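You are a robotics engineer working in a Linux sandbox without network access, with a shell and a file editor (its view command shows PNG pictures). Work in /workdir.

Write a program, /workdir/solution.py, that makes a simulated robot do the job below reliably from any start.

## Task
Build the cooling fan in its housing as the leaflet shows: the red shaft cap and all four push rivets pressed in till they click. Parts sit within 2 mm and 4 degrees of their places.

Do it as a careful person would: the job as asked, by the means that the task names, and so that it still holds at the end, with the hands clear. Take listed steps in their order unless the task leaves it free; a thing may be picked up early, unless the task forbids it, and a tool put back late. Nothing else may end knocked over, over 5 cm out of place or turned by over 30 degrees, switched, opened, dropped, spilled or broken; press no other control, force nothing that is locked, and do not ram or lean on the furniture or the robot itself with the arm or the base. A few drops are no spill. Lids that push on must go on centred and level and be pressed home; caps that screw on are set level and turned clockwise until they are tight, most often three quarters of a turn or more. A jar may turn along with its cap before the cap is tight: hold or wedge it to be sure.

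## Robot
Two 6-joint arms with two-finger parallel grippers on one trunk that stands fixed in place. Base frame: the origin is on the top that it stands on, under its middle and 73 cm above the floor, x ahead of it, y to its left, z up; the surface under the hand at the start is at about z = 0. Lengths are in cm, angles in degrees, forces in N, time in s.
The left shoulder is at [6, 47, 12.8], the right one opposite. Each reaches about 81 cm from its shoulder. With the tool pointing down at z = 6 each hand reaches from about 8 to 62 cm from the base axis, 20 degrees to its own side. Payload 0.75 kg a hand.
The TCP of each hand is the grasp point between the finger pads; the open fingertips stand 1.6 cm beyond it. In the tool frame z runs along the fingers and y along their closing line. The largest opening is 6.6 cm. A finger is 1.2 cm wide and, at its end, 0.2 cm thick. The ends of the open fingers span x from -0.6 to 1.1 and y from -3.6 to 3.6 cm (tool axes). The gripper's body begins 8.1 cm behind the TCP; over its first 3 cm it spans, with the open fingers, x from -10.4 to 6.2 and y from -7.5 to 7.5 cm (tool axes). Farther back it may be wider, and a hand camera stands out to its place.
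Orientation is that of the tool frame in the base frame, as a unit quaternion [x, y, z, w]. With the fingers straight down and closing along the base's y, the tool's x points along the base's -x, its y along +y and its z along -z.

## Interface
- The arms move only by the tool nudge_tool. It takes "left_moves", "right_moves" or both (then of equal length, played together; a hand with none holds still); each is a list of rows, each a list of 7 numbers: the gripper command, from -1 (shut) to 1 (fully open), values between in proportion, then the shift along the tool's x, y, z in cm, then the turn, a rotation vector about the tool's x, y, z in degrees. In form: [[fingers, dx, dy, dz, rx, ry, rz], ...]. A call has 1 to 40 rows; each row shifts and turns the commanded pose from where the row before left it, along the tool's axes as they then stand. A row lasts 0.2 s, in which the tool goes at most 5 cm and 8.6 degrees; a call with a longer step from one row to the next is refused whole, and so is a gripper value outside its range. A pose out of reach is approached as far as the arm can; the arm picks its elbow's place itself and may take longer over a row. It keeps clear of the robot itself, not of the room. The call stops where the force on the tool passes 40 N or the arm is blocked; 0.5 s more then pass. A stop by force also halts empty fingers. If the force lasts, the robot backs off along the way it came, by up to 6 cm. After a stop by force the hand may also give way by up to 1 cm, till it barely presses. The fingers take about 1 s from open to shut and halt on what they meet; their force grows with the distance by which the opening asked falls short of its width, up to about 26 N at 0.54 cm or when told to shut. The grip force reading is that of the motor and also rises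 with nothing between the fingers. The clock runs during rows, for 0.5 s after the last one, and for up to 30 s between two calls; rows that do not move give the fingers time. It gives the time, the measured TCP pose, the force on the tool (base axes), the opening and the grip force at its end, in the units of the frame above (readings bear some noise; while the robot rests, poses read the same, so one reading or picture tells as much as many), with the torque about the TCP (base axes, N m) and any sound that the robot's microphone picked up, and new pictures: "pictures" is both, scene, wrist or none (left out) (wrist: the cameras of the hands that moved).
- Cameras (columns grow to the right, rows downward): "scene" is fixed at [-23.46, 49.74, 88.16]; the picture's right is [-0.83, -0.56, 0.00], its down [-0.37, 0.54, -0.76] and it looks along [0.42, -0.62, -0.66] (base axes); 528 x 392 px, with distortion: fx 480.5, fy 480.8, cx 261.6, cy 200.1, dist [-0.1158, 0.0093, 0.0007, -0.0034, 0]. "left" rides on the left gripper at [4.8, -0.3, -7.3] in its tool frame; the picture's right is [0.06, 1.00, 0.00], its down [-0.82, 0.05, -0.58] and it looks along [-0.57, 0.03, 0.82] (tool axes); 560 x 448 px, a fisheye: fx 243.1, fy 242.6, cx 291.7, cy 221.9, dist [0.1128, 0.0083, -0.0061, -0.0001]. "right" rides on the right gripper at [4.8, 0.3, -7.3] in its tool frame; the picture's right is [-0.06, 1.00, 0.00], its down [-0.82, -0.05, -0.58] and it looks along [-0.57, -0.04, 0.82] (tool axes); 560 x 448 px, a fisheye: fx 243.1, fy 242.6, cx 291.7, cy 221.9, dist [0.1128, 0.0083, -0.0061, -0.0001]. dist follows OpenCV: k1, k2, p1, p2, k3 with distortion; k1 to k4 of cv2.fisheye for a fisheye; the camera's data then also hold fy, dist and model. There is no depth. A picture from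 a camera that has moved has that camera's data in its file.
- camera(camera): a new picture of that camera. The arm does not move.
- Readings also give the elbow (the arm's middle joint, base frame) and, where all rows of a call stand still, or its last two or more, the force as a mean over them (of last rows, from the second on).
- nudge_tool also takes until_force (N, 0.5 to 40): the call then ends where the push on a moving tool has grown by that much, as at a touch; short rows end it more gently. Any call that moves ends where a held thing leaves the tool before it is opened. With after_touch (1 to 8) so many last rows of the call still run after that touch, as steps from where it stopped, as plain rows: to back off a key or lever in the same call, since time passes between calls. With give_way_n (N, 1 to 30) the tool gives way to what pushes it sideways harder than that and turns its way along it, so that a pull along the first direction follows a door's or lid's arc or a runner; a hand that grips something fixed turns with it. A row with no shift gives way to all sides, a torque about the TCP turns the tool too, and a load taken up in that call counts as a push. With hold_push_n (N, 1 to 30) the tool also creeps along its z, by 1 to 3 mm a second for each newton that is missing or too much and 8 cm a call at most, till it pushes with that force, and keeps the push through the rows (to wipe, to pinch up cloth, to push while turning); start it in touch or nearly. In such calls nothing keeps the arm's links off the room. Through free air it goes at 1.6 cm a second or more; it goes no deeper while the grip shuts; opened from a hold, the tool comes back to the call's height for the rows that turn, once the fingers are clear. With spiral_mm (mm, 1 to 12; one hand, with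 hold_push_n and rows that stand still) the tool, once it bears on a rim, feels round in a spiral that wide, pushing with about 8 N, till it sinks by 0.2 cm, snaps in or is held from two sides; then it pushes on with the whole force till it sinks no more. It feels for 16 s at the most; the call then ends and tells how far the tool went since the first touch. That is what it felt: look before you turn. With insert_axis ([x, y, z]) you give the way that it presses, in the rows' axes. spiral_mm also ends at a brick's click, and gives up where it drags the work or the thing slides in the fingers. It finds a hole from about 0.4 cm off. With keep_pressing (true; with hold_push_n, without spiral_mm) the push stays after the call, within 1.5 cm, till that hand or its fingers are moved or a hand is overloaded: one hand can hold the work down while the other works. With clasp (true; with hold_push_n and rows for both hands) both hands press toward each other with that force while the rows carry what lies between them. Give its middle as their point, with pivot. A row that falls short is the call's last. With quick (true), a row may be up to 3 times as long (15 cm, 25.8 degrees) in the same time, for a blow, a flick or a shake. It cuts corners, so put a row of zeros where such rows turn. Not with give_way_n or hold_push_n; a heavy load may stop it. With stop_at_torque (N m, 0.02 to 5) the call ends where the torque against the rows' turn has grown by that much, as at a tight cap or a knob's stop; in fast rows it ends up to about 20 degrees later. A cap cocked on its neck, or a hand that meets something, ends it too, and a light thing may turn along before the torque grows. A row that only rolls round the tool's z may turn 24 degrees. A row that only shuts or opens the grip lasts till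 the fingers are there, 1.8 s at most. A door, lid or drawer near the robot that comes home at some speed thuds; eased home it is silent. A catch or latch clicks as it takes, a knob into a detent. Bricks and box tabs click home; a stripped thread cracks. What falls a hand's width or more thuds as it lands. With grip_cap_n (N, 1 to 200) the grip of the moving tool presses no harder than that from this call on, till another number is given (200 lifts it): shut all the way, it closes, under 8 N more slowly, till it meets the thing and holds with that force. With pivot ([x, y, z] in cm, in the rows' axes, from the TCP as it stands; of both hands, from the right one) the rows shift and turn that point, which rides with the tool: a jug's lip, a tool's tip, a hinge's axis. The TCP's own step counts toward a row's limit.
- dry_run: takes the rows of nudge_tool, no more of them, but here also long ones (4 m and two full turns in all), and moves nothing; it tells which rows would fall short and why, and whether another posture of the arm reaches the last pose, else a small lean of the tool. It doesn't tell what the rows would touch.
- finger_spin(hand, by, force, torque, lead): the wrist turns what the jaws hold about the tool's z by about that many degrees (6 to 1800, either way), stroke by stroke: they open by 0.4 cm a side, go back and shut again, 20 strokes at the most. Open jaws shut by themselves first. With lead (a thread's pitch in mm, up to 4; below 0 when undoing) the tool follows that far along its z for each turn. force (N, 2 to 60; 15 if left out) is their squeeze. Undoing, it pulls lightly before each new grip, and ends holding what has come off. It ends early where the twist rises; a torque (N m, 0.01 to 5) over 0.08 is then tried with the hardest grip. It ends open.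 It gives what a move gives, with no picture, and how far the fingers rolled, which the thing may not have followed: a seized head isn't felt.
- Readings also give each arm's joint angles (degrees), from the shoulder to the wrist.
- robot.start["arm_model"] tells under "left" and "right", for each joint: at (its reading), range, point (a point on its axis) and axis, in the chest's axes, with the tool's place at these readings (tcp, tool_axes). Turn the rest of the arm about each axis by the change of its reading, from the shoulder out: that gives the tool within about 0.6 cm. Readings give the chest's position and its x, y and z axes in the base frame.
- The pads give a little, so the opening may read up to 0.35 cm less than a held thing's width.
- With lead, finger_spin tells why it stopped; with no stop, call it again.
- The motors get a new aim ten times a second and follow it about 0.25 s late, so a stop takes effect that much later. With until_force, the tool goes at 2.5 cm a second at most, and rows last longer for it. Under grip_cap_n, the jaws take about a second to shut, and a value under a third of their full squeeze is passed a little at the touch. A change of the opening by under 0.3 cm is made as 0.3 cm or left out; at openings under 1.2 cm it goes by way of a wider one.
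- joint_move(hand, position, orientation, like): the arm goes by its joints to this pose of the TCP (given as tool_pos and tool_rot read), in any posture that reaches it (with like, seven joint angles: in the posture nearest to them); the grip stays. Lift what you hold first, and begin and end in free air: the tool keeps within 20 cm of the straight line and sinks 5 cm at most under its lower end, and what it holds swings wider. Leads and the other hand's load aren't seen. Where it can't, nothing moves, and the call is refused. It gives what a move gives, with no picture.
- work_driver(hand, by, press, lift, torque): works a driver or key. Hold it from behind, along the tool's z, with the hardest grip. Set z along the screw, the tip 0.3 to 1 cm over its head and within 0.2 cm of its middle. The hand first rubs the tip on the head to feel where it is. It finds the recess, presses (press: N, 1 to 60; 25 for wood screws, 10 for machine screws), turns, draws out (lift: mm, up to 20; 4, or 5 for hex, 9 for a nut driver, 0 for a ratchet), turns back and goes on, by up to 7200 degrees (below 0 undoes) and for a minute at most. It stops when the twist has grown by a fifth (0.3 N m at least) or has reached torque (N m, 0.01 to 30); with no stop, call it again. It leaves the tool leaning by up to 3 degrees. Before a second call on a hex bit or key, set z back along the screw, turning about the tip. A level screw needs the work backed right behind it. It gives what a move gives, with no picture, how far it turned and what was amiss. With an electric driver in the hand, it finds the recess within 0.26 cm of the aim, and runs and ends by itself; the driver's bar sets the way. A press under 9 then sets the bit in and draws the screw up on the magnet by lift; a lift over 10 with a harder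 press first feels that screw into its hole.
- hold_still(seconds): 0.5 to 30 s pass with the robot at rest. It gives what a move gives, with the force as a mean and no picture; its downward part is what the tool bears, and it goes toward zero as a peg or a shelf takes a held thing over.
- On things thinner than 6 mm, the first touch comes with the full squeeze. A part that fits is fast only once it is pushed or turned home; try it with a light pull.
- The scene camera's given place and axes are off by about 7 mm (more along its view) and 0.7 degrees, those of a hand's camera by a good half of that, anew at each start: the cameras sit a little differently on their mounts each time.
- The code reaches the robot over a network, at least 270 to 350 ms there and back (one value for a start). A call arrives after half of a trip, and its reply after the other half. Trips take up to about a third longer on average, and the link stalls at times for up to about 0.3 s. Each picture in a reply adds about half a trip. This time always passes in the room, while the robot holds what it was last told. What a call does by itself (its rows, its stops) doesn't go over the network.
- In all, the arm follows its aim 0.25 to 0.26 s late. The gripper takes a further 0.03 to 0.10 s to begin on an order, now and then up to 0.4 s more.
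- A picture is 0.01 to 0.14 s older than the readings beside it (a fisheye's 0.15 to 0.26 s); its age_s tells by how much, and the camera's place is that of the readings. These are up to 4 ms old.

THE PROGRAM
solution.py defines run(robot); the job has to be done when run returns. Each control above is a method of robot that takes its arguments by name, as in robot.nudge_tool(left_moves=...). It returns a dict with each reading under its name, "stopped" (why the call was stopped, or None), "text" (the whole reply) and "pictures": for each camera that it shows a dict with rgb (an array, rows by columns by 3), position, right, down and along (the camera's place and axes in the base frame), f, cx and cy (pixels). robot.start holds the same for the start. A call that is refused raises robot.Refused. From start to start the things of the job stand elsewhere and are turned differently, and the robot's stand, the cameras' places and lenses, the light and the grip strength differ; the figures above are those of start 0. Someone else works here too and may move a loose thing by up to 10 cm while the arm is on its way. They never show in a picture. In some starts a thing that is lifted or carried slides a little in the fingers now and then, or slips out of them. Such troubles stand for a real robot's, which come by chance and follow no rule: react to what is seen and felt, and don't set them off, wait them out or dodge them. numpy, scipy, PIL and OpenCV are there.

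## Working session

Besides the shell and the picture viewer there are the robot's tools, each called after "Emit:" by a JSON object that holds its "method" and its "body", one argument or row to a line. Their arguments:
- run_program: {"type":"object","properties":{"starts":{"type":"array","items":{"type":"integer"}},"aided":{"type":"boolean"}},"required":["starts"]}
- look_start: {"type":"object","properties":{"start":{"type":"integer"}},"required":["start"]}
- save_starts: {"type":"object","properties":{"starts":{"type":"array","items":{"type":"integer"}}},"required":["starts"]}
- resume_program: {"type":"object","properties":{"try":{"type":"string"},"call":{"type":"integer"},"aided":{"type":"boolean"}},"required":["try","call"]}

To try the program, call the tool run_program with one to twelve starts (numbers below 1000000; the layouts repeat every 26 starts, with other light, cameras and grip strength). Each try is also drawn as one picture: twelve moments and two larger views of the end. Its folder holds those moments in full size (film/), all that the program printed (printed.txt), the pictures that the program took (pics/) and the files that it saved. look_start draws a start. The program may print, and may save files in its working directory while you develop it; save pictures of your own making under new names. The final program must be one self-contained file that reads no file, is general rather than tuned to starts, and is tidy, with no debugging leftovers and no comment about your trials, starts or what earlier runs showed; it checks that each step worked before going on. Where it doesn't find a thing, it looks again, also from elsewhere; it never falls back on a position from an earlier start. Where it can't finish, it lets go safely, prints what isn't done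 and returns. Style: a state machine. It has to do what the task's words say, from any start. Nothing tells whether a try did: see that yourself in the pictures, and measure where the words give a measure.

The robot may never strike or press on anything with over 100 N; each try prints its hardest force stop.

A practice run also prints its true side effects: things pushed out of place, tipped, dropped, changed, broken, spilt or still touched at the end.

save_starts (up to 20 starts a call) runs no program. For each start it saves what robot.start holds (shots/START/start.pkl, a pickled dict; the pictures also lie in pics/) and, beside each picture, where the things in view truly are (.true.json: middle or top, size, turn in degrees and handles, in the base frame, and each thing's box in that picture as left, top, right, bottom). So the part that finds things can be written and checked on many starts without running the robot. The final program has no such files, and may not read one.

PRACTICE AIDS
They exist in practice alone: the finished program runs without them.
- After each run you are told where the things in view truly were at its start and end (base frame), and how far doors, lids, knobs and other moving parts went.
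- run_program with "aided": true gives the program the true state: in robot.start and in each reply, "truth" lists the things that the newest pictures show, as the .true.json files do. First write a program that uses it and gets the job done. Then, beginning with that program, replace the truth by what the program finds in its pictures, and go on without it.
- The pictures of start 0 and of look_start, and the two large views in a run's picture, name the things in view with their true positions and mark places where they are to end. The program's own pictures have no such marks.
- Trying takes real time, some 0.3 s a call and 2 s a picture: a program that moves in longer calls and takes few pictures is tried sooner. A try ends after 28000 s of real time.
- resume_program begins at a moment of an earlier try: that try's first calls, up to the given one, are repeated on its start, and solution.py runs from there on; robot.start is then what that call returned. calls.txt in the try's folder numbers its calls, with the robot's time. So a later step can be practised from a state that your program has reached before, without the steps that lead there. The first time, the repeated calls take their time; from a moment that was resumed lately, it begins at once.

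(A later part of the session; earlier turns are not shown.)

View /tmp/a.png

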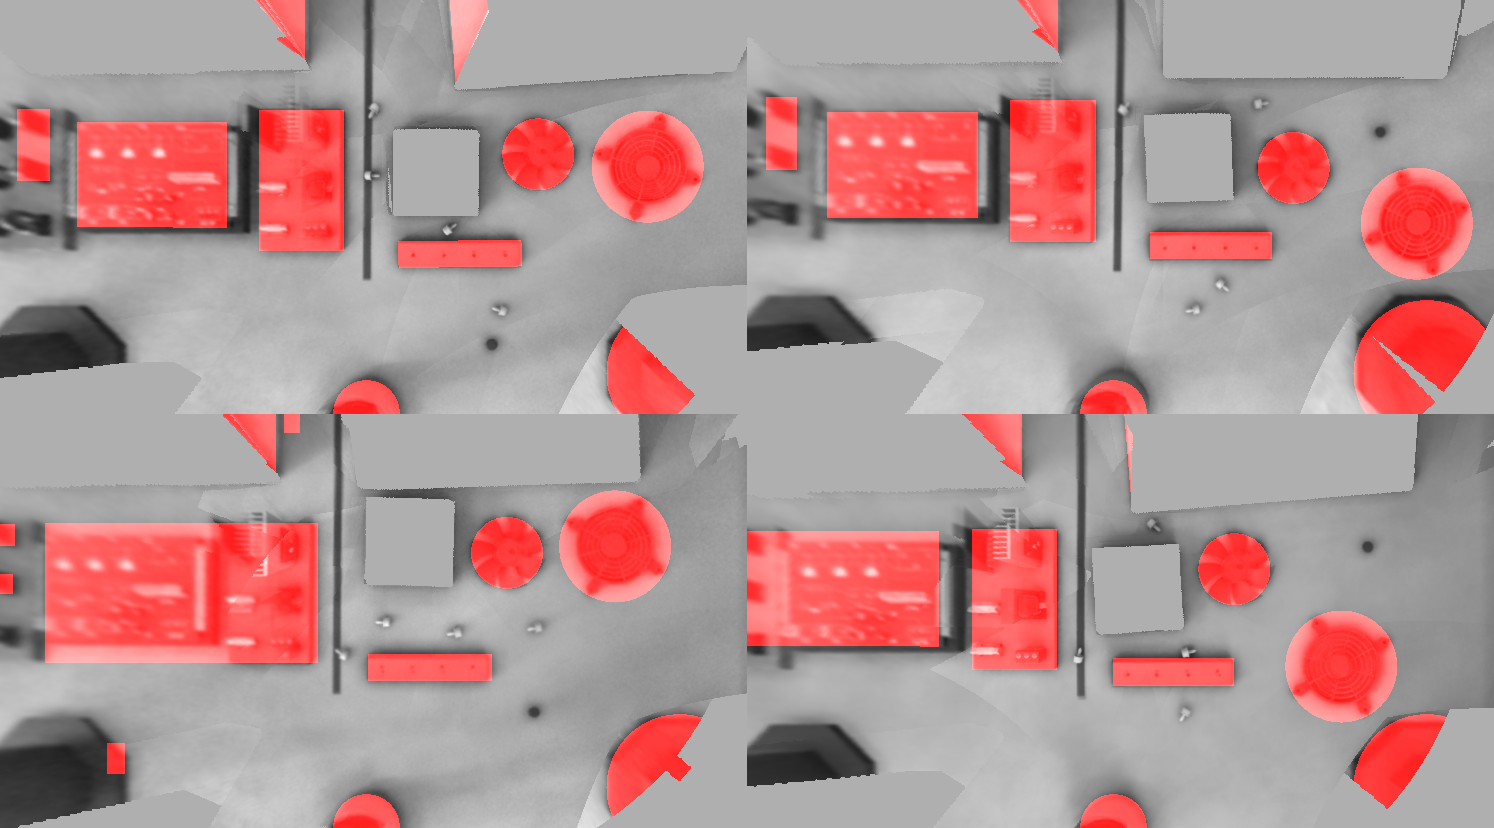

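```bash
cd /workdir && ls -la . src dev && cat build.py && cat src/0*.py src/10_geometry.py src/20_picture.py
```

```text
.:
total 100
drwxr-xr-x  8 agent agent  4096 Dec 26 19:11 .
drwxr-xr-x 22 root  root   4096 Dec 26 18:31 ..
-rw-r--r--  1 agent agent   262 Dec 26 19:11 build.py
drwxr-xr-x  2 agent agent  4096 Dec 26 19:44 dev
drwxr-xr-x  2 agent agent  4096 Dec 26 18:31 pics
drwxr-xr-x 22 agent agent  4096 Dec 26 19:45 runs
drwxr-xr-x 28 agent agent  4096 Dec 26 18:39 shots
-rw-r--r--  1 agent agent 57473 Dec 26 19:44 solution.py
drwxr-xr-x  2 agent agent  4096 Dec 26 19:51 src
drwxr-xr-x  3 agent agent  4096 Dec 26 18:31 start0
-rw-r--r--  1 agent agent  1095 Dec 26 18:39 survey.py

dev:
total 104
drwxr-xr-x 2 agent agent  4096 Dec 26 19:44 .
drwxr-xr-x 8 agent agent  4096 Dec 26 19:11 ..
-rw-r--r-- 1 agent agent  2419 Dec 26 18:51 base0.py
-rw-r--r-- 1 agent agent   518 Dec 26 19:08 cal_006_start0.pkl
-rw-r--r-- 1 agent agent  2986 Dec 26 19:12 exp1.py
-rw-r--r-- 1 agent agent  1988 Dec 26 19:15 exp2.py
-rw-r--r-- 1 agent agent  1603 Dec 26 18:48 geo0.py
-rw-r--r-- 1 agent agent   853 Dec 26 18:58 kin0.py
-rw-r--r-- 1 agent agent  1086 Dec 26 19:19 layouts.py
-rw-r--r-- 1 agent agent  4035 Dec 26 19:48 lib.py
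-rw-r--r-- 1 agent agent   996 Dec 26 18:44 mont.py
-rw-r--r-- 1 agent agent  9916 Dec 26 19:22 proto.py
-rw-r--r-- 1 agent agent 15941 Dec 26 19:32 proto_base.py
-rw-r--r-- 1 agent agent  1316 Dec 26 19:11 recorder.py
-rw-r--r-- 1 agent agent  1220 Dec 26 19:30 replay.py
-rw-r--r-- 1 agent agent  5341 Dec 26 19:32 riv1.py
-rw-r--r-- 1 agent agent  4201 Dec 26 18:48 shape0.py
-rw-r--r-- 1 agent agent  2886 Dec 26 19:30 st011.pkl
-rw-r--r-- 1 agent agent   427 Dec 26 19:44 surv1.py

src:
total 68
drwxr-xr-x 2 agent agent  4096 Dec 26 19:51 .
drwxr-xr-x 8 agent agent  4096 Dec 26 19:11 ..
-rw-r--r-- 1 agent agent  4954 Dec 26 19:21 10_geometry.py
-rw-r--r-- 1 agent agent 10988 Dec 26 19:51 20_picture.py
-rw-r--r-- 1 agent agent  8911 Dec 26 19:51 30_models.py
-rw-r--r-- 1 agent agent  4034 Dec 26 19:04 40_calibration.py
-rw-r--r-- 1 agent agent  6921 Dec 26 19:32 50_hand.py
-rw-r--r-- 1 agent agent  4473 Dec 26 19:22 60_room.py
-rw-r--r-- 1 agent agent  6293 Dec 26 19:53 70_plan.py
import glob,sys
s=''.join(open(f).read() for f in sorted(glob.glob('/workdir/src/*.py')))
for f in sys.argv[1:]: s+=open(f'/workdir/dev/{f}.py').read()
compile(s,'solution.py','exec'); open('/workdir/solution.py','w').write(s); print(len(s.split('\n')),'lines')
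import cv2
import numpy as np
from scipy import ndimage
from scipy.optimize import least_squares
from scipy.spatial.transform import Rotation

# ---------------------------------------------------------------------------
# Rigid motions (4 x 4 matrices; lengths in cm, angles in degrees)
# ---------------------------------------------------------------------------

X, Y, Z = np.eye(3)


def unit(v):
    return v / (np.linalg.norm(v, axis=-1, keepdims=True) + 1e-12)


def pose(rotation=np.eye(3), position=(0, 0, 0)):
    result = np.eye(4)
    result[:3, :3] = rotation
    result[:3, 3] = position
    return result


def shift(x=0.0, y=0.0, z=0.0):
    return pose(position=(x, y, z))


def turn(vector):
    return pose(cv2.Rodrigues(np.radians(vector, dtype=float))[0])


def placed(x, y, z=0.0, yaw=0.0):
    return shift(x, y, z) @ turn(Z * yaw)


def inverse(a):
    return pose(a[:3, :3].T, -a[:3, :3].T @ a[:3, 3])


def carry(a, points):
    return np.asarray(points) @ a[:3, :3].T + a[:3, 3]


def rotation_vector(rotation):
    return Rotation.from_matrix(rotation).as_rotvec(degrees=True)


def difference(a, b):
    """Shift and turn, in the outer frame's axes, that bring pose b to pose a."""
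    return np.r_[a[:3, 3] - b[:3, 3], rotation_vector(a[:3, :3] @ b[:3, :3].T)]


def displaced(a, step):
    """The counterpart of difference: pose a after such a shift and turn."""
    return pose(turn(step[3:])[:3, :3] @ a[:3, :3], a[:3, 3] + step[:3])


def angle_between(a, b):
    return np.degrees(np.arccos(np.clip(unit(a) @ unit(b), -1, 1)))


def heading(vector):
    return np.degrees(np.arctan2(vector[1], vector[0]))


def wrapped(angle, period=360.0):
    return (angle + period / 2) % period - period / 2


def levelled(a, z=0.0):
    return placed(a[0, 3], a[1, 3], z, heading(a[:3, 0]))


def apart(a, b):
    """Horizontal distance between two poses."""
    return np.linalg.norm(a[:2, 3] - b[:2, 3])


# ---------------------------------------------------------------------------
# The right arm and its gripper
# ---------------------------------------------------------------------------

UPPER_ARM = np.array([6.0, 0.0, 30.0])
FOREARM = 30.0
WRIST_TO_TCP = 20.0
FULL_OPENING = 6.6
TIP = np.array([0.305, 0.0, 1.61])          # middle of the fingertips' end edge, tool frame
TIP_HALF_WIDTH = 0.5
TIP_THICKNESS = 0.176
DOWN = turn(Y * 180)


class Arm:
    """Kinematics of the six joints, from the shoulder out."""

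    def __init__(self, shoulder):
        self.shoulder = np.asarray(shoulder, float)

    def frames(self, q):
        base = pose(position=self.shoulder) @ turn(Z * q[0])
        upper = base @ turn(Y * q[1])
        elbow = upper @ shift(*UPPER_ARM) @ turn(Y * q[2])
        roll = elbow @ shift(z=FOREARM) @ turn(Z * q[3])
        wrist = roll @ turn(Y * q[4])
        return base, upper, elbow, roll, wrist, wrist @ turn(Z * q[5]) @ shift(z=WRIST_TO_TCP)

    def tool(self, q):
        return self.frames(q)[-1]

    def jacobian(self, q, point=(0, 0, 0)):
        """Shift (cm) and turn (degrees) of a point of the tool for one degree of each joint."""
        frames = np.array(self.frames(q))
        axes = frames[np.arange(6), :3, [2, 1, 1, 2, 1, 2]]
        levers = carry(frames[-1], point) - frames[:, :3, 3]
        return np.vstack([np.radians(np.cross(axes, levers)).T, axes.T])

    def joints(self, tools):
        """Joint angles, elbow up, for one tool pose or a stack of them; NaN out of reach."""
        wrist = tools[..., :3, 3] - WRIST_TO_TCP * tools[..., :3, 2] - self.shoulder
        out, up = np.hypot(wrist[..., 0], wrist[..., 1]), wrist[..., 2]
        span, upper = np.hypot(out, up), np.linalg.norm(UPPER_ARM)
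        with np.errstate(invalid="ignore"):
            at_shoulder = np.arccos((span ** 2 + upper ** 2 - FOREARM ** 2) / (2 * span * upper))
            at_wrist = np.arccos((span ** 2 - upper ** 2 + FOREARM ** 2) / (2 * span * FOREARM))
        swing = np.arctan2(wrist[..., 1], wrist[..., 0])
        lean = np.arctan2(out, up) - at_shoulder - np.arctan2(UPPER_ARM[0], UPPER_ARM[2])
        pitch = np.arctan2(out, up) + at_wrist
        cs, ss, cp, sp = np.cos(swing), np.sin(swing), np.cos(pitch), np.sin(pitch)
        forearm = np.stack([np.stack([cs * cp, ss * cp, -sp], -1),
                            np.stack([-ss, cs, 0 * cs], -1),
                            np.stack([cs * sp, ss * sp, cp], -1)], -2)
        hand = forearm @ tools[..., :3, :3]
        return np.degrees(np.stack([
            swing, lean, pitch - lean,
            np.arctan2(hand[..., 1, 2], hand[..., 0, 2]),
            np.arccos(np.clip(hand[..., 2, 2], -1, 1)),
            np.arctan2(hand[..., 2, 1], -hand[..., 2, 0])], -1))


def tool_at(point, yaw, lean=0.0, roll=0.0):
    """Tool pose with the fingertips at a point; lean > 0 lowers the camera's side, roll lowers one finger."""
    return placed(*point, yaw) @ turn(Y * -lean) @ turn(X * roll) @ DOWN @ shift(*-TIP)


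# ---------------------------------------------------------------------------
# Pictures, and fitting edge models to them
# ---------------------------------------------------------------------------

GREY, BLUE, RED, CREAM = range(4)
CHANNEL_MIX = np.array([[1 / 3, 1 / 3, 1 / 3], [-1, 0, 1], [1, -1, 0], [2.0, -0.5, -0.5]], np.float32)
POINT, TANGENT, OUTWARD, SIGN, CHANNEL = slice(0, 3), slice(3, 6), slice(6, 9), 9, 10


class View:
    """One fisheye picture of the right hand's camera."""

    def __init__(self, picture, opening):
        self.rgb = np.asarray(picture["rgb"])
        self.focal = np.array([picture["f"], picture["fy"]])
        self.centre = np.array([picture["cx"], picture["cy"]])
        self.distortion = np.asarray(picture["dist"])
        axes = np.column_stack([picture["right"], picture["down"], picture["along"]])
        self.read_pose = pose(Rotation.from_matrix(axes).as_matrix(), picture["position"])
        self.opening = opening
        self.camera = self.read_pose
        self.size = np.array(self.rgb.shape[1::-1])
        rows, columns = np.indices(self.rgb.shape[:2])
        radius = np.hypot(columns - self.centre[0], rows - self.centre[1])
        self.blind = (radius > 1.15 * self.focal[0]) | (rows < 3) | (rows >= self.size[1] - 3)
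        self.blind |= (columns < 3) | (columns >= self.size[0] - 3)
        self.hidden = self.blind.copy()
        self.colour = self._balanced(~self.blind & (rows < 0.45 * self.size[1]))
        self.channels = np.moveaxis(self.colour @ CHANNEL_MIX.T, -1, 0).copy()

    def _balanced(self, region):
        """The picture scaled so that its plain grey surfaces read (1, 1, 1)."""
        colour = cv2.GaussianBlur(self.rgb.astype(np.float32), (0, 0), 0.7)
        sample = colour[region][::5]
        level = sample.mean(1)
        plain = np.ptp(sample, axis=1) < 0.35 * level
        if plain.sum() > 200:
            sample, level = sample[plain], level[plain]
        return colour / np.maximum(np.median(sample[level >= np.median(level)], axis=0), 1)

    def pixels(self, points):
        """Picture positions of points given in the camera's frame."""
        aside = np.hypot(points[..., 0], points[..., 1]) + 1e-9
        angle = np.arctan2(aside, points[..., 2])
        bent = angle * np.polyval(np.r_[self.distortion[3::-1], 1], np.minimum(angle, 1.5) ** 2)
        return points[..., :2] * (bent / aside)[..., None] * self.focal + self.centre

    def project(self, points):
        return self.pixels(carry(inverse(self.camera), points))

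    def indices(self, pixels):
        index = np.clip(np.round(pixels), 0, self.size - 1).astype(int)
        return index[..., 1], index[..., 0]

    def sees(self, points):
        return ~self.hidden[self.indices(self.project(points))]

    def cover(self, pixels, margin=3):
        """Mark a polygon of the picture as hidden."""
        mask = np.zeros(self.hidden.shape, np.uint8)
        outline = [np.round(pixels).astype(np.int32)]
        cv2.fillPoly(mask, outline, 1)
        cv2.polylines(mask, outline, True, 1, 2 * margin + 1)
        self.hidden = self.hidden | (mask > 0)

    def plan(self, grid):
        """The colours at a grid of points, and which of the points are in sight."""
        pixels = self.project(grid).astype(np.float32)
        colour = cv2.remap(self.colour, pixels[..., 0], pixels[..., 1], cv2.INTER_LINEAR)
        return colour, ~self.hidden[self.indices(pixels)]


def edges(points, tangents, outwards, sign, channel):
    """Edge samples. sign: +1 where the channel rises outward, -1 where it falls, 0 for either."""
    count = len(points)
    return np.c_[points, np.broadcast_to(tangents, (count, 3)), np.broadcast_to(outwards, (count, 3)),
                 np.full(count, sign), np.full(count, channel)]


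def ring(radius, z, count, sign, channel=GREY, centre=(0, 0)):
    angles = (np.arange(count) + 0.5) * 2 * np.pi / count
    out = np.c_[np.cos(angles), np.sin(angles), 0 * angles]
    return edges(out * radius + [*centre, z], np.cross(Z, out), out, sign, channel)


def segment(start, end, outward, count, sign, channel=GREY):
    start, end = np.asarray(start, float), np.asarray(end, float)
    along = (np.arange(count)[:, None] + 0.5) / count
    return edges(start + (end - start) * along, unit(end - start), outward, sign, channel)


def moved(model, a):
    rotation = a[:3, :3].T
    return np.c_[carry(a, model[:, POINT]), model[:, TANGENT] @ rotation, model[:, OUTWARD] @ rotation, model[:, SIGN:]]


def fourfold(*parts):
    return np.vstack([moved(np.vstack(parts), turn(Z * 90 * k)) for k in range(4)])


def traced(view, model, mask):
    """Pixels and outward normals of edges given in the camera's frame, and which are in sight."""
    at = view.pixels(model[:, POINT])
    along = unit(view.pixels(model[:, POINT] + 0.01 * model[:, TANGENT]) - at)
    normal = along[:, ::-1] * [1, -1]
    outward = view.pixels(model[:, POINT] + 0.01 * model[:, OUTWARD]) - at
    normal *= np.where((normal * outward).sum(1) < 0, -1, 1)[:, None]
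    return at, normal, ~mask[view.indices(at)]


def profiles(view, model, at, normal, offsets):
    """Contrast across each edge, in its expected sense, at the offsets along its normal."""
    spread = normal[:, ::-1] * [1, -1]
    step = offsets[1] - offsets[0]
    wider = np.r_[offsets[0] - step, offsets, offsets[-1] + step]
    where = (at[:, None, None] + normal[:, None, None] * wider[None, :, None, None]
             + spread[:, None, None] * np.array([-1.0, 0.0, 1.0])[None, None, :, None])
    channel = np.broadcast_to(model[:, CHANNEL, None, None], where.shape[:-1])
    values = ndimage.map_coordinates(view.channels, [channel, where[..., 1], where[..., 0]], order=1, mode="nearest")
    level = ndimage.map_coordinates(view.channels[GREY], [at[:, 1], at[:, 0]], order=1, mode="nearest")
    values = values.mean(2)
    slope = (values[:, 2:] - values[:, :-2]) / (2 * step) / (0.3 + 0.7 * level[:, None])
    return np.where(model[:, SIGN, None] == 0, np.abs(slope), slope * model[:, SIGN, None])


def edge_offsets(view, model, at, normal, reach):
    """Distance in pixels from each edge sample to its match in the picture, and the match's contrast."""
    offsets = np.arange(-reach - 0.5, reach + 0.51, 0.5)
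    slope = profiles(view, model, at, normal, offsets)
    before, here, after = slope[:, :-2], slope[:, 1:-1], slope[:, 2:]
    appeal = np.where((here > before) & (here >= after), np.sqrt(np.maximum(here, 0)), 0)
    best = (appeal * np.exp(-0.5 * (offsets[1:-1] / reach) ** 2)).argmax(1)
    pick = np.arange(len(model)), best
    bend = np.minimum(before[pick] - 2 * here[pick] + after[pick], -1e-9)
    fine = np.clip(0.25 * (before[pick] - after[pick]) / bend, -0.25, 0.25)
    return offsets[1:-1][best] + fine, appeal[pick] ** 2


class Fit:
    """A fitted pose, how well the picture fixes it, and how many of the edges in sight agree."""

    def __init__(self, where, information, matched, in_sight):
        self.pose = where
        self.information = information
        self.matched = matched
        self.share = matched / max(in_sight, 1)

    def good(self, share, matched):
        return self.share >= share and self.matched >= matched


def fit_pose(views, model, start, spread, reaches=(4, 3, 2, 2), prior=None, cameras=None, unmasked=False):
    """Pose that lays a model's edges on the pictures.

    model(view, eye) gives the edges in sight from the point eye of its own frame; spread is how far the
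    pose is expected to lie from prior (x, y, z, and turns about them); cameras replaces the views' poses.
    """
    prior = start if prior is None else prior
    cameras = cameras or [view.camera for view in views]
    stiffness = np.diag(1 / np.asarray(spread, float) ** 2)
    where = start
    for reach in reaches:
        rows, misses, trust, in_sight = [], [], [], 0
        for view, camera in zip(views, cameras):
            local = inverse(camera) @ where
            seen = moved(model(view, inverse(local)[:3, 3]), local)
            at, normal, clear = traced(view, seen, view.blind if unmasked else view.hidden)
            seen, at, normal = seen[clear], at[clear], normal[clear]
            miss, contrast = edge_offsets(view, seen, at, normal, reach)
            pull = np.stack([((view.pixels(seen[:, POINT] + 0.01 * axis) - at) * normal).sum(1) / 0.01
                             for axis in (X, Y, Z)], 1) @ camera[:3, :3].T
            lever = carry(camera, seen[:, POINT]) - where[:3, 3]
            rows.append(np.c_[pull, np.radians(np.cross(lever, pull))])
            misses.append(miss)
            trust.append(np.clip((contrast - 0.008) / 0.03, 0, 1))
            in_sight += len(seen)
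        rows, misses, trust = np.vstack(rows), np.concatenate(misses), np.concatenate(trust)
        step = np.zeros(6)
        for scale in (0.6 * reach, 0.4 * reach, 0.3 * reach, 0.3 * reach):
            weights = trust / (1 + ((misses - rows @ step) / scale) ** 2) ** 2 / 0.5
            information = rows.T @ (rows * weights[:, None])
            step = np.linalg.solve(information + stiffness,
                                   rows.T @ (weights * misses) - stiffness @ difference(where, prior))
        where = displaced(where, step)
    matched = np.sum((trust > 0.15) & (np.abs(misses - rows @ step) < 0.8))
    return Fit(where, information, int(matched), in_sight)


def best_guesses(view, model, guesses, window, count=3, camera=None, unmasked=False):
    """Slide each guessed pose across the picture, up to window pixels; the poses whose edges lie best."""
    camera = view.camera if camera is None else camera
    smooth = [cv2.GaussianBlur(channel, (0, 0), 1.0) for channel in view.channels]
    scale = 1 / (0.3 + 0.7 * smooth[GREY])
    slopes = np.array([np.stack(np.gradient(channel)[::-1], -1) * scale[..., None] for channel in smooth])
    mask = view.blind if unmasked else view.hidden
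    steps = np.arange(-window, window + 0.1, 1.0 if window <= 8 else 2.0)
    slides = np.stack(np.meshgrid(steps, steps), -1).reshape(-1, 2)
    found = []
    for guess in guesses:
        local = inverse(camera) @ guess
        seen = moved(model(view, inverse(local)[:3, 3]), local)
        at, normal, _ = traced(view, seen, mask)
        index = view.indices(at + slides[:, None])
        slope = (slopes[(seen[:, CHANNEL].astype(int),) + index] * normal).sum(-1)
        slope = np.where(seen[:, SIGN] == 0, 0.5 * np.abs(slope), slope * seen[:, SIGN])
        scores = (np.tanh(slope / 0.04) * ~mask[index]).sum(1)
        middle = seen[:, POINT].mean(0)
        across = np.linalg.svd(middle[None])[2][1:]
        rate = np.stack([view.pixels(middle + 0.01 * axis) - view.pixels(middle) for axis in across], 1) / 0.01
        slide = np.linalg.solve(rate, slides[scores.argmax()]) @ across
        found.append((scores.max(), shift(*camera[:3, :3] @ slide) @ guess))
    return [guess for _, guess in sorted(found, key=lambda item: -item[0])[:count]]cat: 'src/0*.py': No such file or directory
```

```bash
cd /workdir && cat src/30_models.py src/40_calibration.py
```

```text
# ---------------------------------------------------------------------------
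# Shapes of the parts and of the fingers
# ---------------------------------------------------------------------------

HOUSING_HALF = 6.2
HOUSING_TOP = 3.77
BORE_RADIUS = 5.72
HOLE_OFFSET = 5.25
SHAFT_TOP = 4.2
ROTOR_SEAT = 1.0                            # heights of the parts' undersides in the finished fan
CAP_SEAT = 3.55
GUARD_SEAT = 3.48
RIVET_SEAT = 4.05

ROTOR_RADIUS = 5.37
HUB_RADIUS = 2.1
HUB_TOP = 2.4
BLADE_TOP = 1.47
BLADES = 7

GUARD_RADIUS = 5.7
GUARD_TOP = 1.55
EAR_TOP = 0.55
KNOB_RADIUS = 1.7
KNOB_TOP = 2.7

CAP_RADIUS = 0.8
CAP_TOP = 1.1

FLANGE_RADIUS = 0.66
FLANGE_TOP = 0.17
HEAD_RADIUS = 0.61
HEAD_TOP = 0.9
SHANK_RADIUS = 0.225
SHANK_LENGTH = 1.18


def sight_radius(model, eye, z):
    """How far from the axis each edge's line of sight passes through the height z."""
    points = model[:, POINT]
    crossing = points + (eye - points) * ((z - points[:, 2]) / (eye[2] - points[:, 2]))[:, None]
    return np.hypot(crossing[:, 0], crossing[:, 1])


def screened(model, eye, cylinders, beyond=0.0):
    """Whose line of sight meets one of the (radius, low, high) cylinders; with beyond = 1, also behind the edge."""
    points = model[:, POINT]
    ray = eye - points
    nearest = -(points[:, :2] * ray[:, :2]).sum(1) / ((ray[:, :2] ** 2).sum(1) + 1e-9)
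    hit = np.zeros(len(model), bool)
    for radius, low, high in cylinders:
        ends = np.sort((np.array([low + 0.02, high - 0.02]) - points[:, 2:]) / (ray[:, 2:] + 1e-9), axis=1)
        first, last = np.maximum(ends[:, 0], -beyond), np.minimum(ends[:, 1], 1)
        closest = points[:, :2] + ray[:, :2] * np.clip(nearest, first, last)[:, None]
        hit |= (first < last) & (np.linalg.norm(closest, axis=1) < radius - 0.02)
    return hit


def facing(model, eye):
    """Cosine by which each edge's outward side faces the eye."""
    return (model[:, OUTWARD] * unit(eye - model[:, POINT])).sum(1)


def rim(radius, z, count, up, sign, channel):
    """The ring at the upper (up = 1) or lower (up = -1) end of a cylinder."""
    model = ring(radius, z, count, sign, channel)
    model[:, OUTWARD] = unit(model[:, OUTWARD] + up * Z)
    return model


def flanks(eye, lower, upper, count, sign, channel):
    """The two outline edges of a round body between two (radius, z) points of its profile."""
    toward = unit(eye * [1, 1, 0])
    lean = min(lower[0] / max(np.hypot(eye[0], eye[1]), 1e-6), 1.0)
    sides = [toward * lean + side * np.cross(Z, toward) * np.sqrt(1 - lean ** 2) for side in (1, -1)]
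    return np.vstack([segment(out * lower[0] + Z * lower[1], out * upper[0] + Z * upper[1], out, count, sign, channel)
                      for out in sides])


def finger_corners(opening):
    """The near and far inner corners of the +y fingertip, and the two outline edges that run back from it."""
    inner = TIP + Y * opening / 2
    return (inner + X * TIP_HALF_WIDTH, inner - X * TIP_HALF_WIDTH,
            np.array([0.199, 0.443, -1.0]), np.array([-0.352, 0.097, -1.0]))


def finger_edges(view, eye):
    near, far, outer, inner = finger_corners(view.opening)
    back = near + Y * TIP_THICKNESS
    one = np.vstack([segment(near - 0.15 * X, far + 0.15 * X, -Y, 6, 1),
                     segment(far + 0.2 * inner, far + 4.0 * inner, -Y, 20, 1),
                     segment(back + 0.15 * outer, back + 2.6 * outer, Z, 20, 1)])
    return np.vstack([one, moved(one, pose(np.diag([1, -1, 1])))])


def finger_outlines(opening):
    """For each finger, tool-frame points along the border of what it hides from the camera."""
    near, far, outer, inner = finger_corners(opening)
    back = near + Y * TIP_THICKNESS
    shoulder = back + 3.6 * outer
    border = np.vstack([shoulder + np.outer([30, 12, 8, 5, 3, 1.5], Y), back + np.outer(np.linspace(3.6, 0, 5), outer),
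                        near, far + np.outer(np.linspace(0, 13, 9), inner), far + 13 * inner + 30 * Y])
    return border, border * [1, -1, 1]


HOUSING_SIDES = fourfold(segment([HOUSING_HALF, -4.3, HOUSING_TOP], [HOUSING_HALF, 4.3, HOUSING_TOP], X, 18, 0))
HOUSING_HOLES = fourfold(ring(0.21, HOUSING_TOP, 10, 1, centre=(HOLE_OFFSET, HOLE_OFFSET)))
HOUSING_FEET = fourfold(segment([HOUSING_HALF, -5.6, 0], [HOUSING_HALF, 5.6, 0], X, 14, 0))
BORE_RIM = ring(BORE_RADIUS, HOUSING_TOP, 84, 1)
BORE_INSIDE = np.vstack([ring(BORE_RADIUS, 0, 48, 0), ring(1.85, 0.8, 24, -1, RED)])


def frame_edges(view, eye):
    """The housing's outside, in sight whatever has been put into it."""
    return np.vstack([HOUSING_SIDES, HOUSING_HOLES, BORE_RIM, HOUSING_FEET[facing(HOUSING_FEET, eye) > 0.15]])


def housing_edges(view, eye):
    inside = BORE_INSIDE[sight_radius(BORE_INSIDE, eye, HOUSING_TOP) < BORE_RADIUS - 0.2]
    return np.vstack([frame_edges(view, eye), inside])


def blade_edge(radius, angle, z, side):
    """An edge of a blade: its tip (side 0), or the edge that leads (1) or trails (-1)."""
    out = np.c_[np.cos(np.radians(angle)), np.sin(np.radians(angle)), 0 * angle]
    points = out * np.reshape(radius, (-1, 1)) + Z * np.reshape(z, (-1, 1))
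    return edges(points, unit(np.gradient(points, axis=0)), side * np.cross(Z, out) if side else out, 1, GREY)


def blade_outlines():
    across, inward = np.linspace(0.08, 0.92, 9), np.linspace(0.06, 0.5, 4)
    radius, sweep = ROTOR_RADIUS - 3.37 * inward, -16.8 * inward + 5.4 * inward ** 2
    blade = np.vstack([blade_edge(ROTOR_RADIUS, -39.2 * across, BLADE_TOP - 1.12 * across - 0.16 * across ** 2, 0),
                       blade_edge(radius, sweep, BLADE_TOP, 1), blade_edge(radius, sweep - 39.2, 0.19, -1)])
    return np.vstack([moved(blade, turn(Z * 360 * k / BLADES)) for k in range(BLADES)])


BLADE_EDGES = blade_outlines()
HUB_EDGES = np.vstack([ring(HUB_RADIUS, HUB_TOP, 40, 0), ring(0.41, HUB_TOP, 20, 1)])


def rotor_edges(view, eye):
    return np.vstack([HUB_EDGES, BLADE_EDGES[~screened(BLADE_EDGES, eye, [(HUB_RADIUS + 0.1, 0, HUB_TOP)])]])


def ear_outlines():
    shoulder = [7.42, 0.93, EAR_TOP]
    half = np.vstack([segment([6.0, 0.66, EAR_TOP], shoulder, Y, 5, -1, BLUE),
                      segment(shoulder, [8.35, 0, EAR_TOP], unit(X + Y), 4, -1, BLUE)])
    ear = moved(np.vstack([half, moved(half, pose(np.diag([1, -1, 1])))]), turn(Z * 45))
    return fourfold(ear, ring(0.26, EAR_TOP, 8, 1, centre=(HOLE_OFFSET, HOLE_OFFSET)))


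EAR_EDGES = ear_outlines()
GUARD_RIM = ring(GUARD_RADIUS, GUARD_TOP, 64, -1, BLUE)
SPOKE = np.vstack([segment([2.4, 0.13 * side, GUARD_TOP], [5.3, 0.13 * side, GUARD_TOP], Y * side, 4, -1)
                   for side in (1, -1)])
GRILLE_EDGES = np.vstack([fourfold(SPOKE, moved(SPOKE, turn(Z * 45))), ring(5.43, GUARD_TOP, 32, 1, BLUE),
                          ring(KNOB_RADIUS, KNOB_TOP, 28, -1)])


def guard_edges(view, eye):
    return np.vstack([EAR_EDGES[~screened(EAR_EDGES, eye, [(GUARD_RADIUS + 0.1, 0, GUARD_TOP)])],
                      GUARD_RIM[facing(GUARD_RIM, eye) < 0.1],
                      GRILLE_EDGES[~screened(GRILLE_EDGES, eye, [(KNOB_RADIUS, GUARD_TOP, KNOB_TOP)])]])


def guarded_edges(view, eye):
    """The housing with the guard on it."""
    return moved(guard_edges(view, eye - Z * GUARD_SEAT), shift(z=GUARD_SEAT))


CAP_RIMS = np.vstack([rim(CAP_RADIUS - 0.01, 0.02, 32, -1, -1, RED), rim(CAP_RADIUS - 0.03, CAP_TOP - 0.03, 32, 1, -1, RED)])


def cap_edges(view, eye):
    outline = CAP_RIMS[~screened(CAP_RIMS, eye, [(CAP_RADIUS - 0.02, 0.02, CAP_TOP - 0.03)], 1)]
    return np.vstack([outline, flanks(eye, (CAP_RADIUS, 0.1), (CAP_RADIUS, CAP_TOP - 0.1), 4, -1, RED)])


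RIVET_BODY = [(FLANGE_RADIUS, 0, FLANGE_TOP), (HEAD_RADIUS - 0.03, 0, HEAD_TOP - 0.04), (SHANK_RADIUS, -0.87, 0)]
FLANGE_UNDERSIDE = rim(FLANGE_RADIUS, 0, 24, -1, 0, CREAM)
HEAD_RIMS = np.vstack([rim(FLANGE_RADIUS, FLANGE_TOP, 24, 1, -1, CREAM),
                       rim(HEAD_RADIUS - 0.03, HEAD_TOP - 0.04, 24, 1, -1, CREAM)])


def rivet_edges(view, eye):
    sides = np.vstack([flanks(eye, (HEAD_RADIUS, FLANGE_TOP + 0.05), (HEAD_RADIUS, HEAD_TOP - 0.1), 5, -1, CREAM),
                       flanks(eye, (SHANK_RADIUS, -0.87), (SHANK_RADIUS, -0.05), 6, -1, CREAM),
                       flanks(eye, (0.08, -SHANK_LENGTH), (SHANK_RADIUS, -0.87), 3, -1, CREAM)])
    return np.vstack([FLANGE_UNDERSIDE[~screened(FLANGE_UNDERSIDE, eye, RIVET_BODY, float(eye[2] > -1.5))],
                      HEAD_RIMS[~screened(HEAD_RIMS, eye, RIVET_BODY, 1)], sides[~screened(sides, eye, RIVET_BODY)]])


HEAD_FACE = ring(HEAD_RADIUS - 0.03, HEAD_TOP - 0.03, 40, -1)


def head_edges(view, eye):
    """The far rim of an upright rivet's head, which stands out against whatever is behind it."""
    return HEAD_FACE[HEAD_FACE[:, OUTWARD] @ unit(eye * [1, 1, 0]) < 0.3]


def lying(x, y, yaw):
    """Pose of a rivet on its side, with its head toward yaw."""
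    return placed(x, y, FLANGE_RADIUS - 0.01, yaw) @ turn(Y * 90)


# ---------------------------------------------------------------------------
# Where the hand and its camera truly are
# ---------------------------------------------------------------------------

JOINT_SPREAD = np.array([0.05, 1.0, 1.0, 3.0, 3.0, 3.0])
MOUNT_SPREAD = np.array([0.4, 0.4, 0.4, 0.4, 0.4, 0.4])
READING_NOISE = np.array([0.04, 0.04, 0.04, 0.1, 0.1, 0.1])


def whitener(information, noise):
    """Matrix that scales a pose error to standard deviations."""
    covariance = np.linalg.inv(information + 1e-3 * np.eye(6)) + np.diag(np.square(noise))
    return np.linalg.inv(np.linalg.cholesky(covariance))


class Calibration:
    """Errors of the joint readings and of the camera's mount, learnt from things that lie on the table."""

    def __init__(self, arm, given_mount):
        self.arm = arm
        self.given_mount = given_mount
        self.mount = given_mount
        self.offsets = np.zeros(6)
        self.finger_fit = None
        self.landmarks = []
        self.sightings = []

    def read_joints(self, view):
        return self.arm.joints(view.read_pose @ inverse(self.given_mount))

    def tool(self, joints):
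        return self.arm.tool(joints + self.offsets)

    def joints(self, tools):
        return self.arm.joints(tools) - self.offsets

    def place(self, view):
        """Give a view its true camera pose and mask the fingers in it."""
        view.tool = self.tool(self.read_joints(view))
        view.camera = view.tool @ self.mount
        view.hidden = view.blind
        for outline in finger_outlines(view.opening):
            view.cover(view.pixels(carry(inverse(self.mount), outline)))
        return view

    def learn_fingers(self, views):
        """Fix the mount by the outline of the fingers; False if it is not found."""
        mounts = [self.mount] * len(views)
        starts = best_guesses(views[0], finger_edges, [shift(*step * unit(TIP - self.mount[:3, 3]))
                                                       for step in np.arange(-0.9, 1.0, 0.3)],
                              24, 3, self.mount, unmasked=True)
        fits = [fit_pose(views, finger_edges, start, [1, 1, 1, 0.4, 0.4, 0.4], (5, 4, 3, 2, 2), np.eye(4), mounts, True)
                for start in starts]
        best = max(fits, key=lambda fit: fit.matched)
        if not best.good(0.5, 60):
            return False
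        self.finger_fit = (inverse(self.mount) @ best.pose, whitener(best.information, [0.01] * 3 + [0.15] * 3))
        self.mount = inverse(self.finger_fit[0])
        return True

    def add_landmark(self, where):
        self.landmarks.append(np.r_[where[:2, 3], heading(where[:3, 0])])
        return len(self.landmarks) - 1

    def landmark(self, index):
        x, y, yaw = self.landmarks[index]
        return placed(x, y, 0, yaw)

    def add_sighting(self, index, view, fit):
        self.sightings.append((index, self.read_joints(view), inverse(view.camera) @ fit.pose,
                               whitener(fit.information, READING_NOISE)))

    def solve(self):
        def residuals(values):
            mount = displaced(self.given_mount, values[6:12])
            parts = [values[:6] / JOINT_SPREAD, values[6:12] / MOUNT_SPREAD]
            if self.finger_fit is not None:
                parts.append(self.finger_fit[1] @ difference(mount @ self.finger_fit[0], np.eye(4)))
            for index, joints, seen, weight in self.sightings:
                x, y, yaw = values[12 + 3 * index:15 + 3 * index]
                parts.append(weight @ difference(self.arm.tool(joints + values[:6]) @ mount @ seen, placed(x, y, 0, yaw)))
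            return np.concatenate(parts)

        start = np.r_[self.offsets, difference(self.mount, self.given_mount), np.ravel(self.landmarks)]
        result = least_squares(residuals, start, loss="soft_l1", f_scale=2.0, max_nfev=15)
        self.offsets = result.x[:6]
        self.mount = displaced(self.given_mount, result.x[6:12])
        self.landmarks = list(result.x[12:].reshape(-1, 3))
        return result.fun
```

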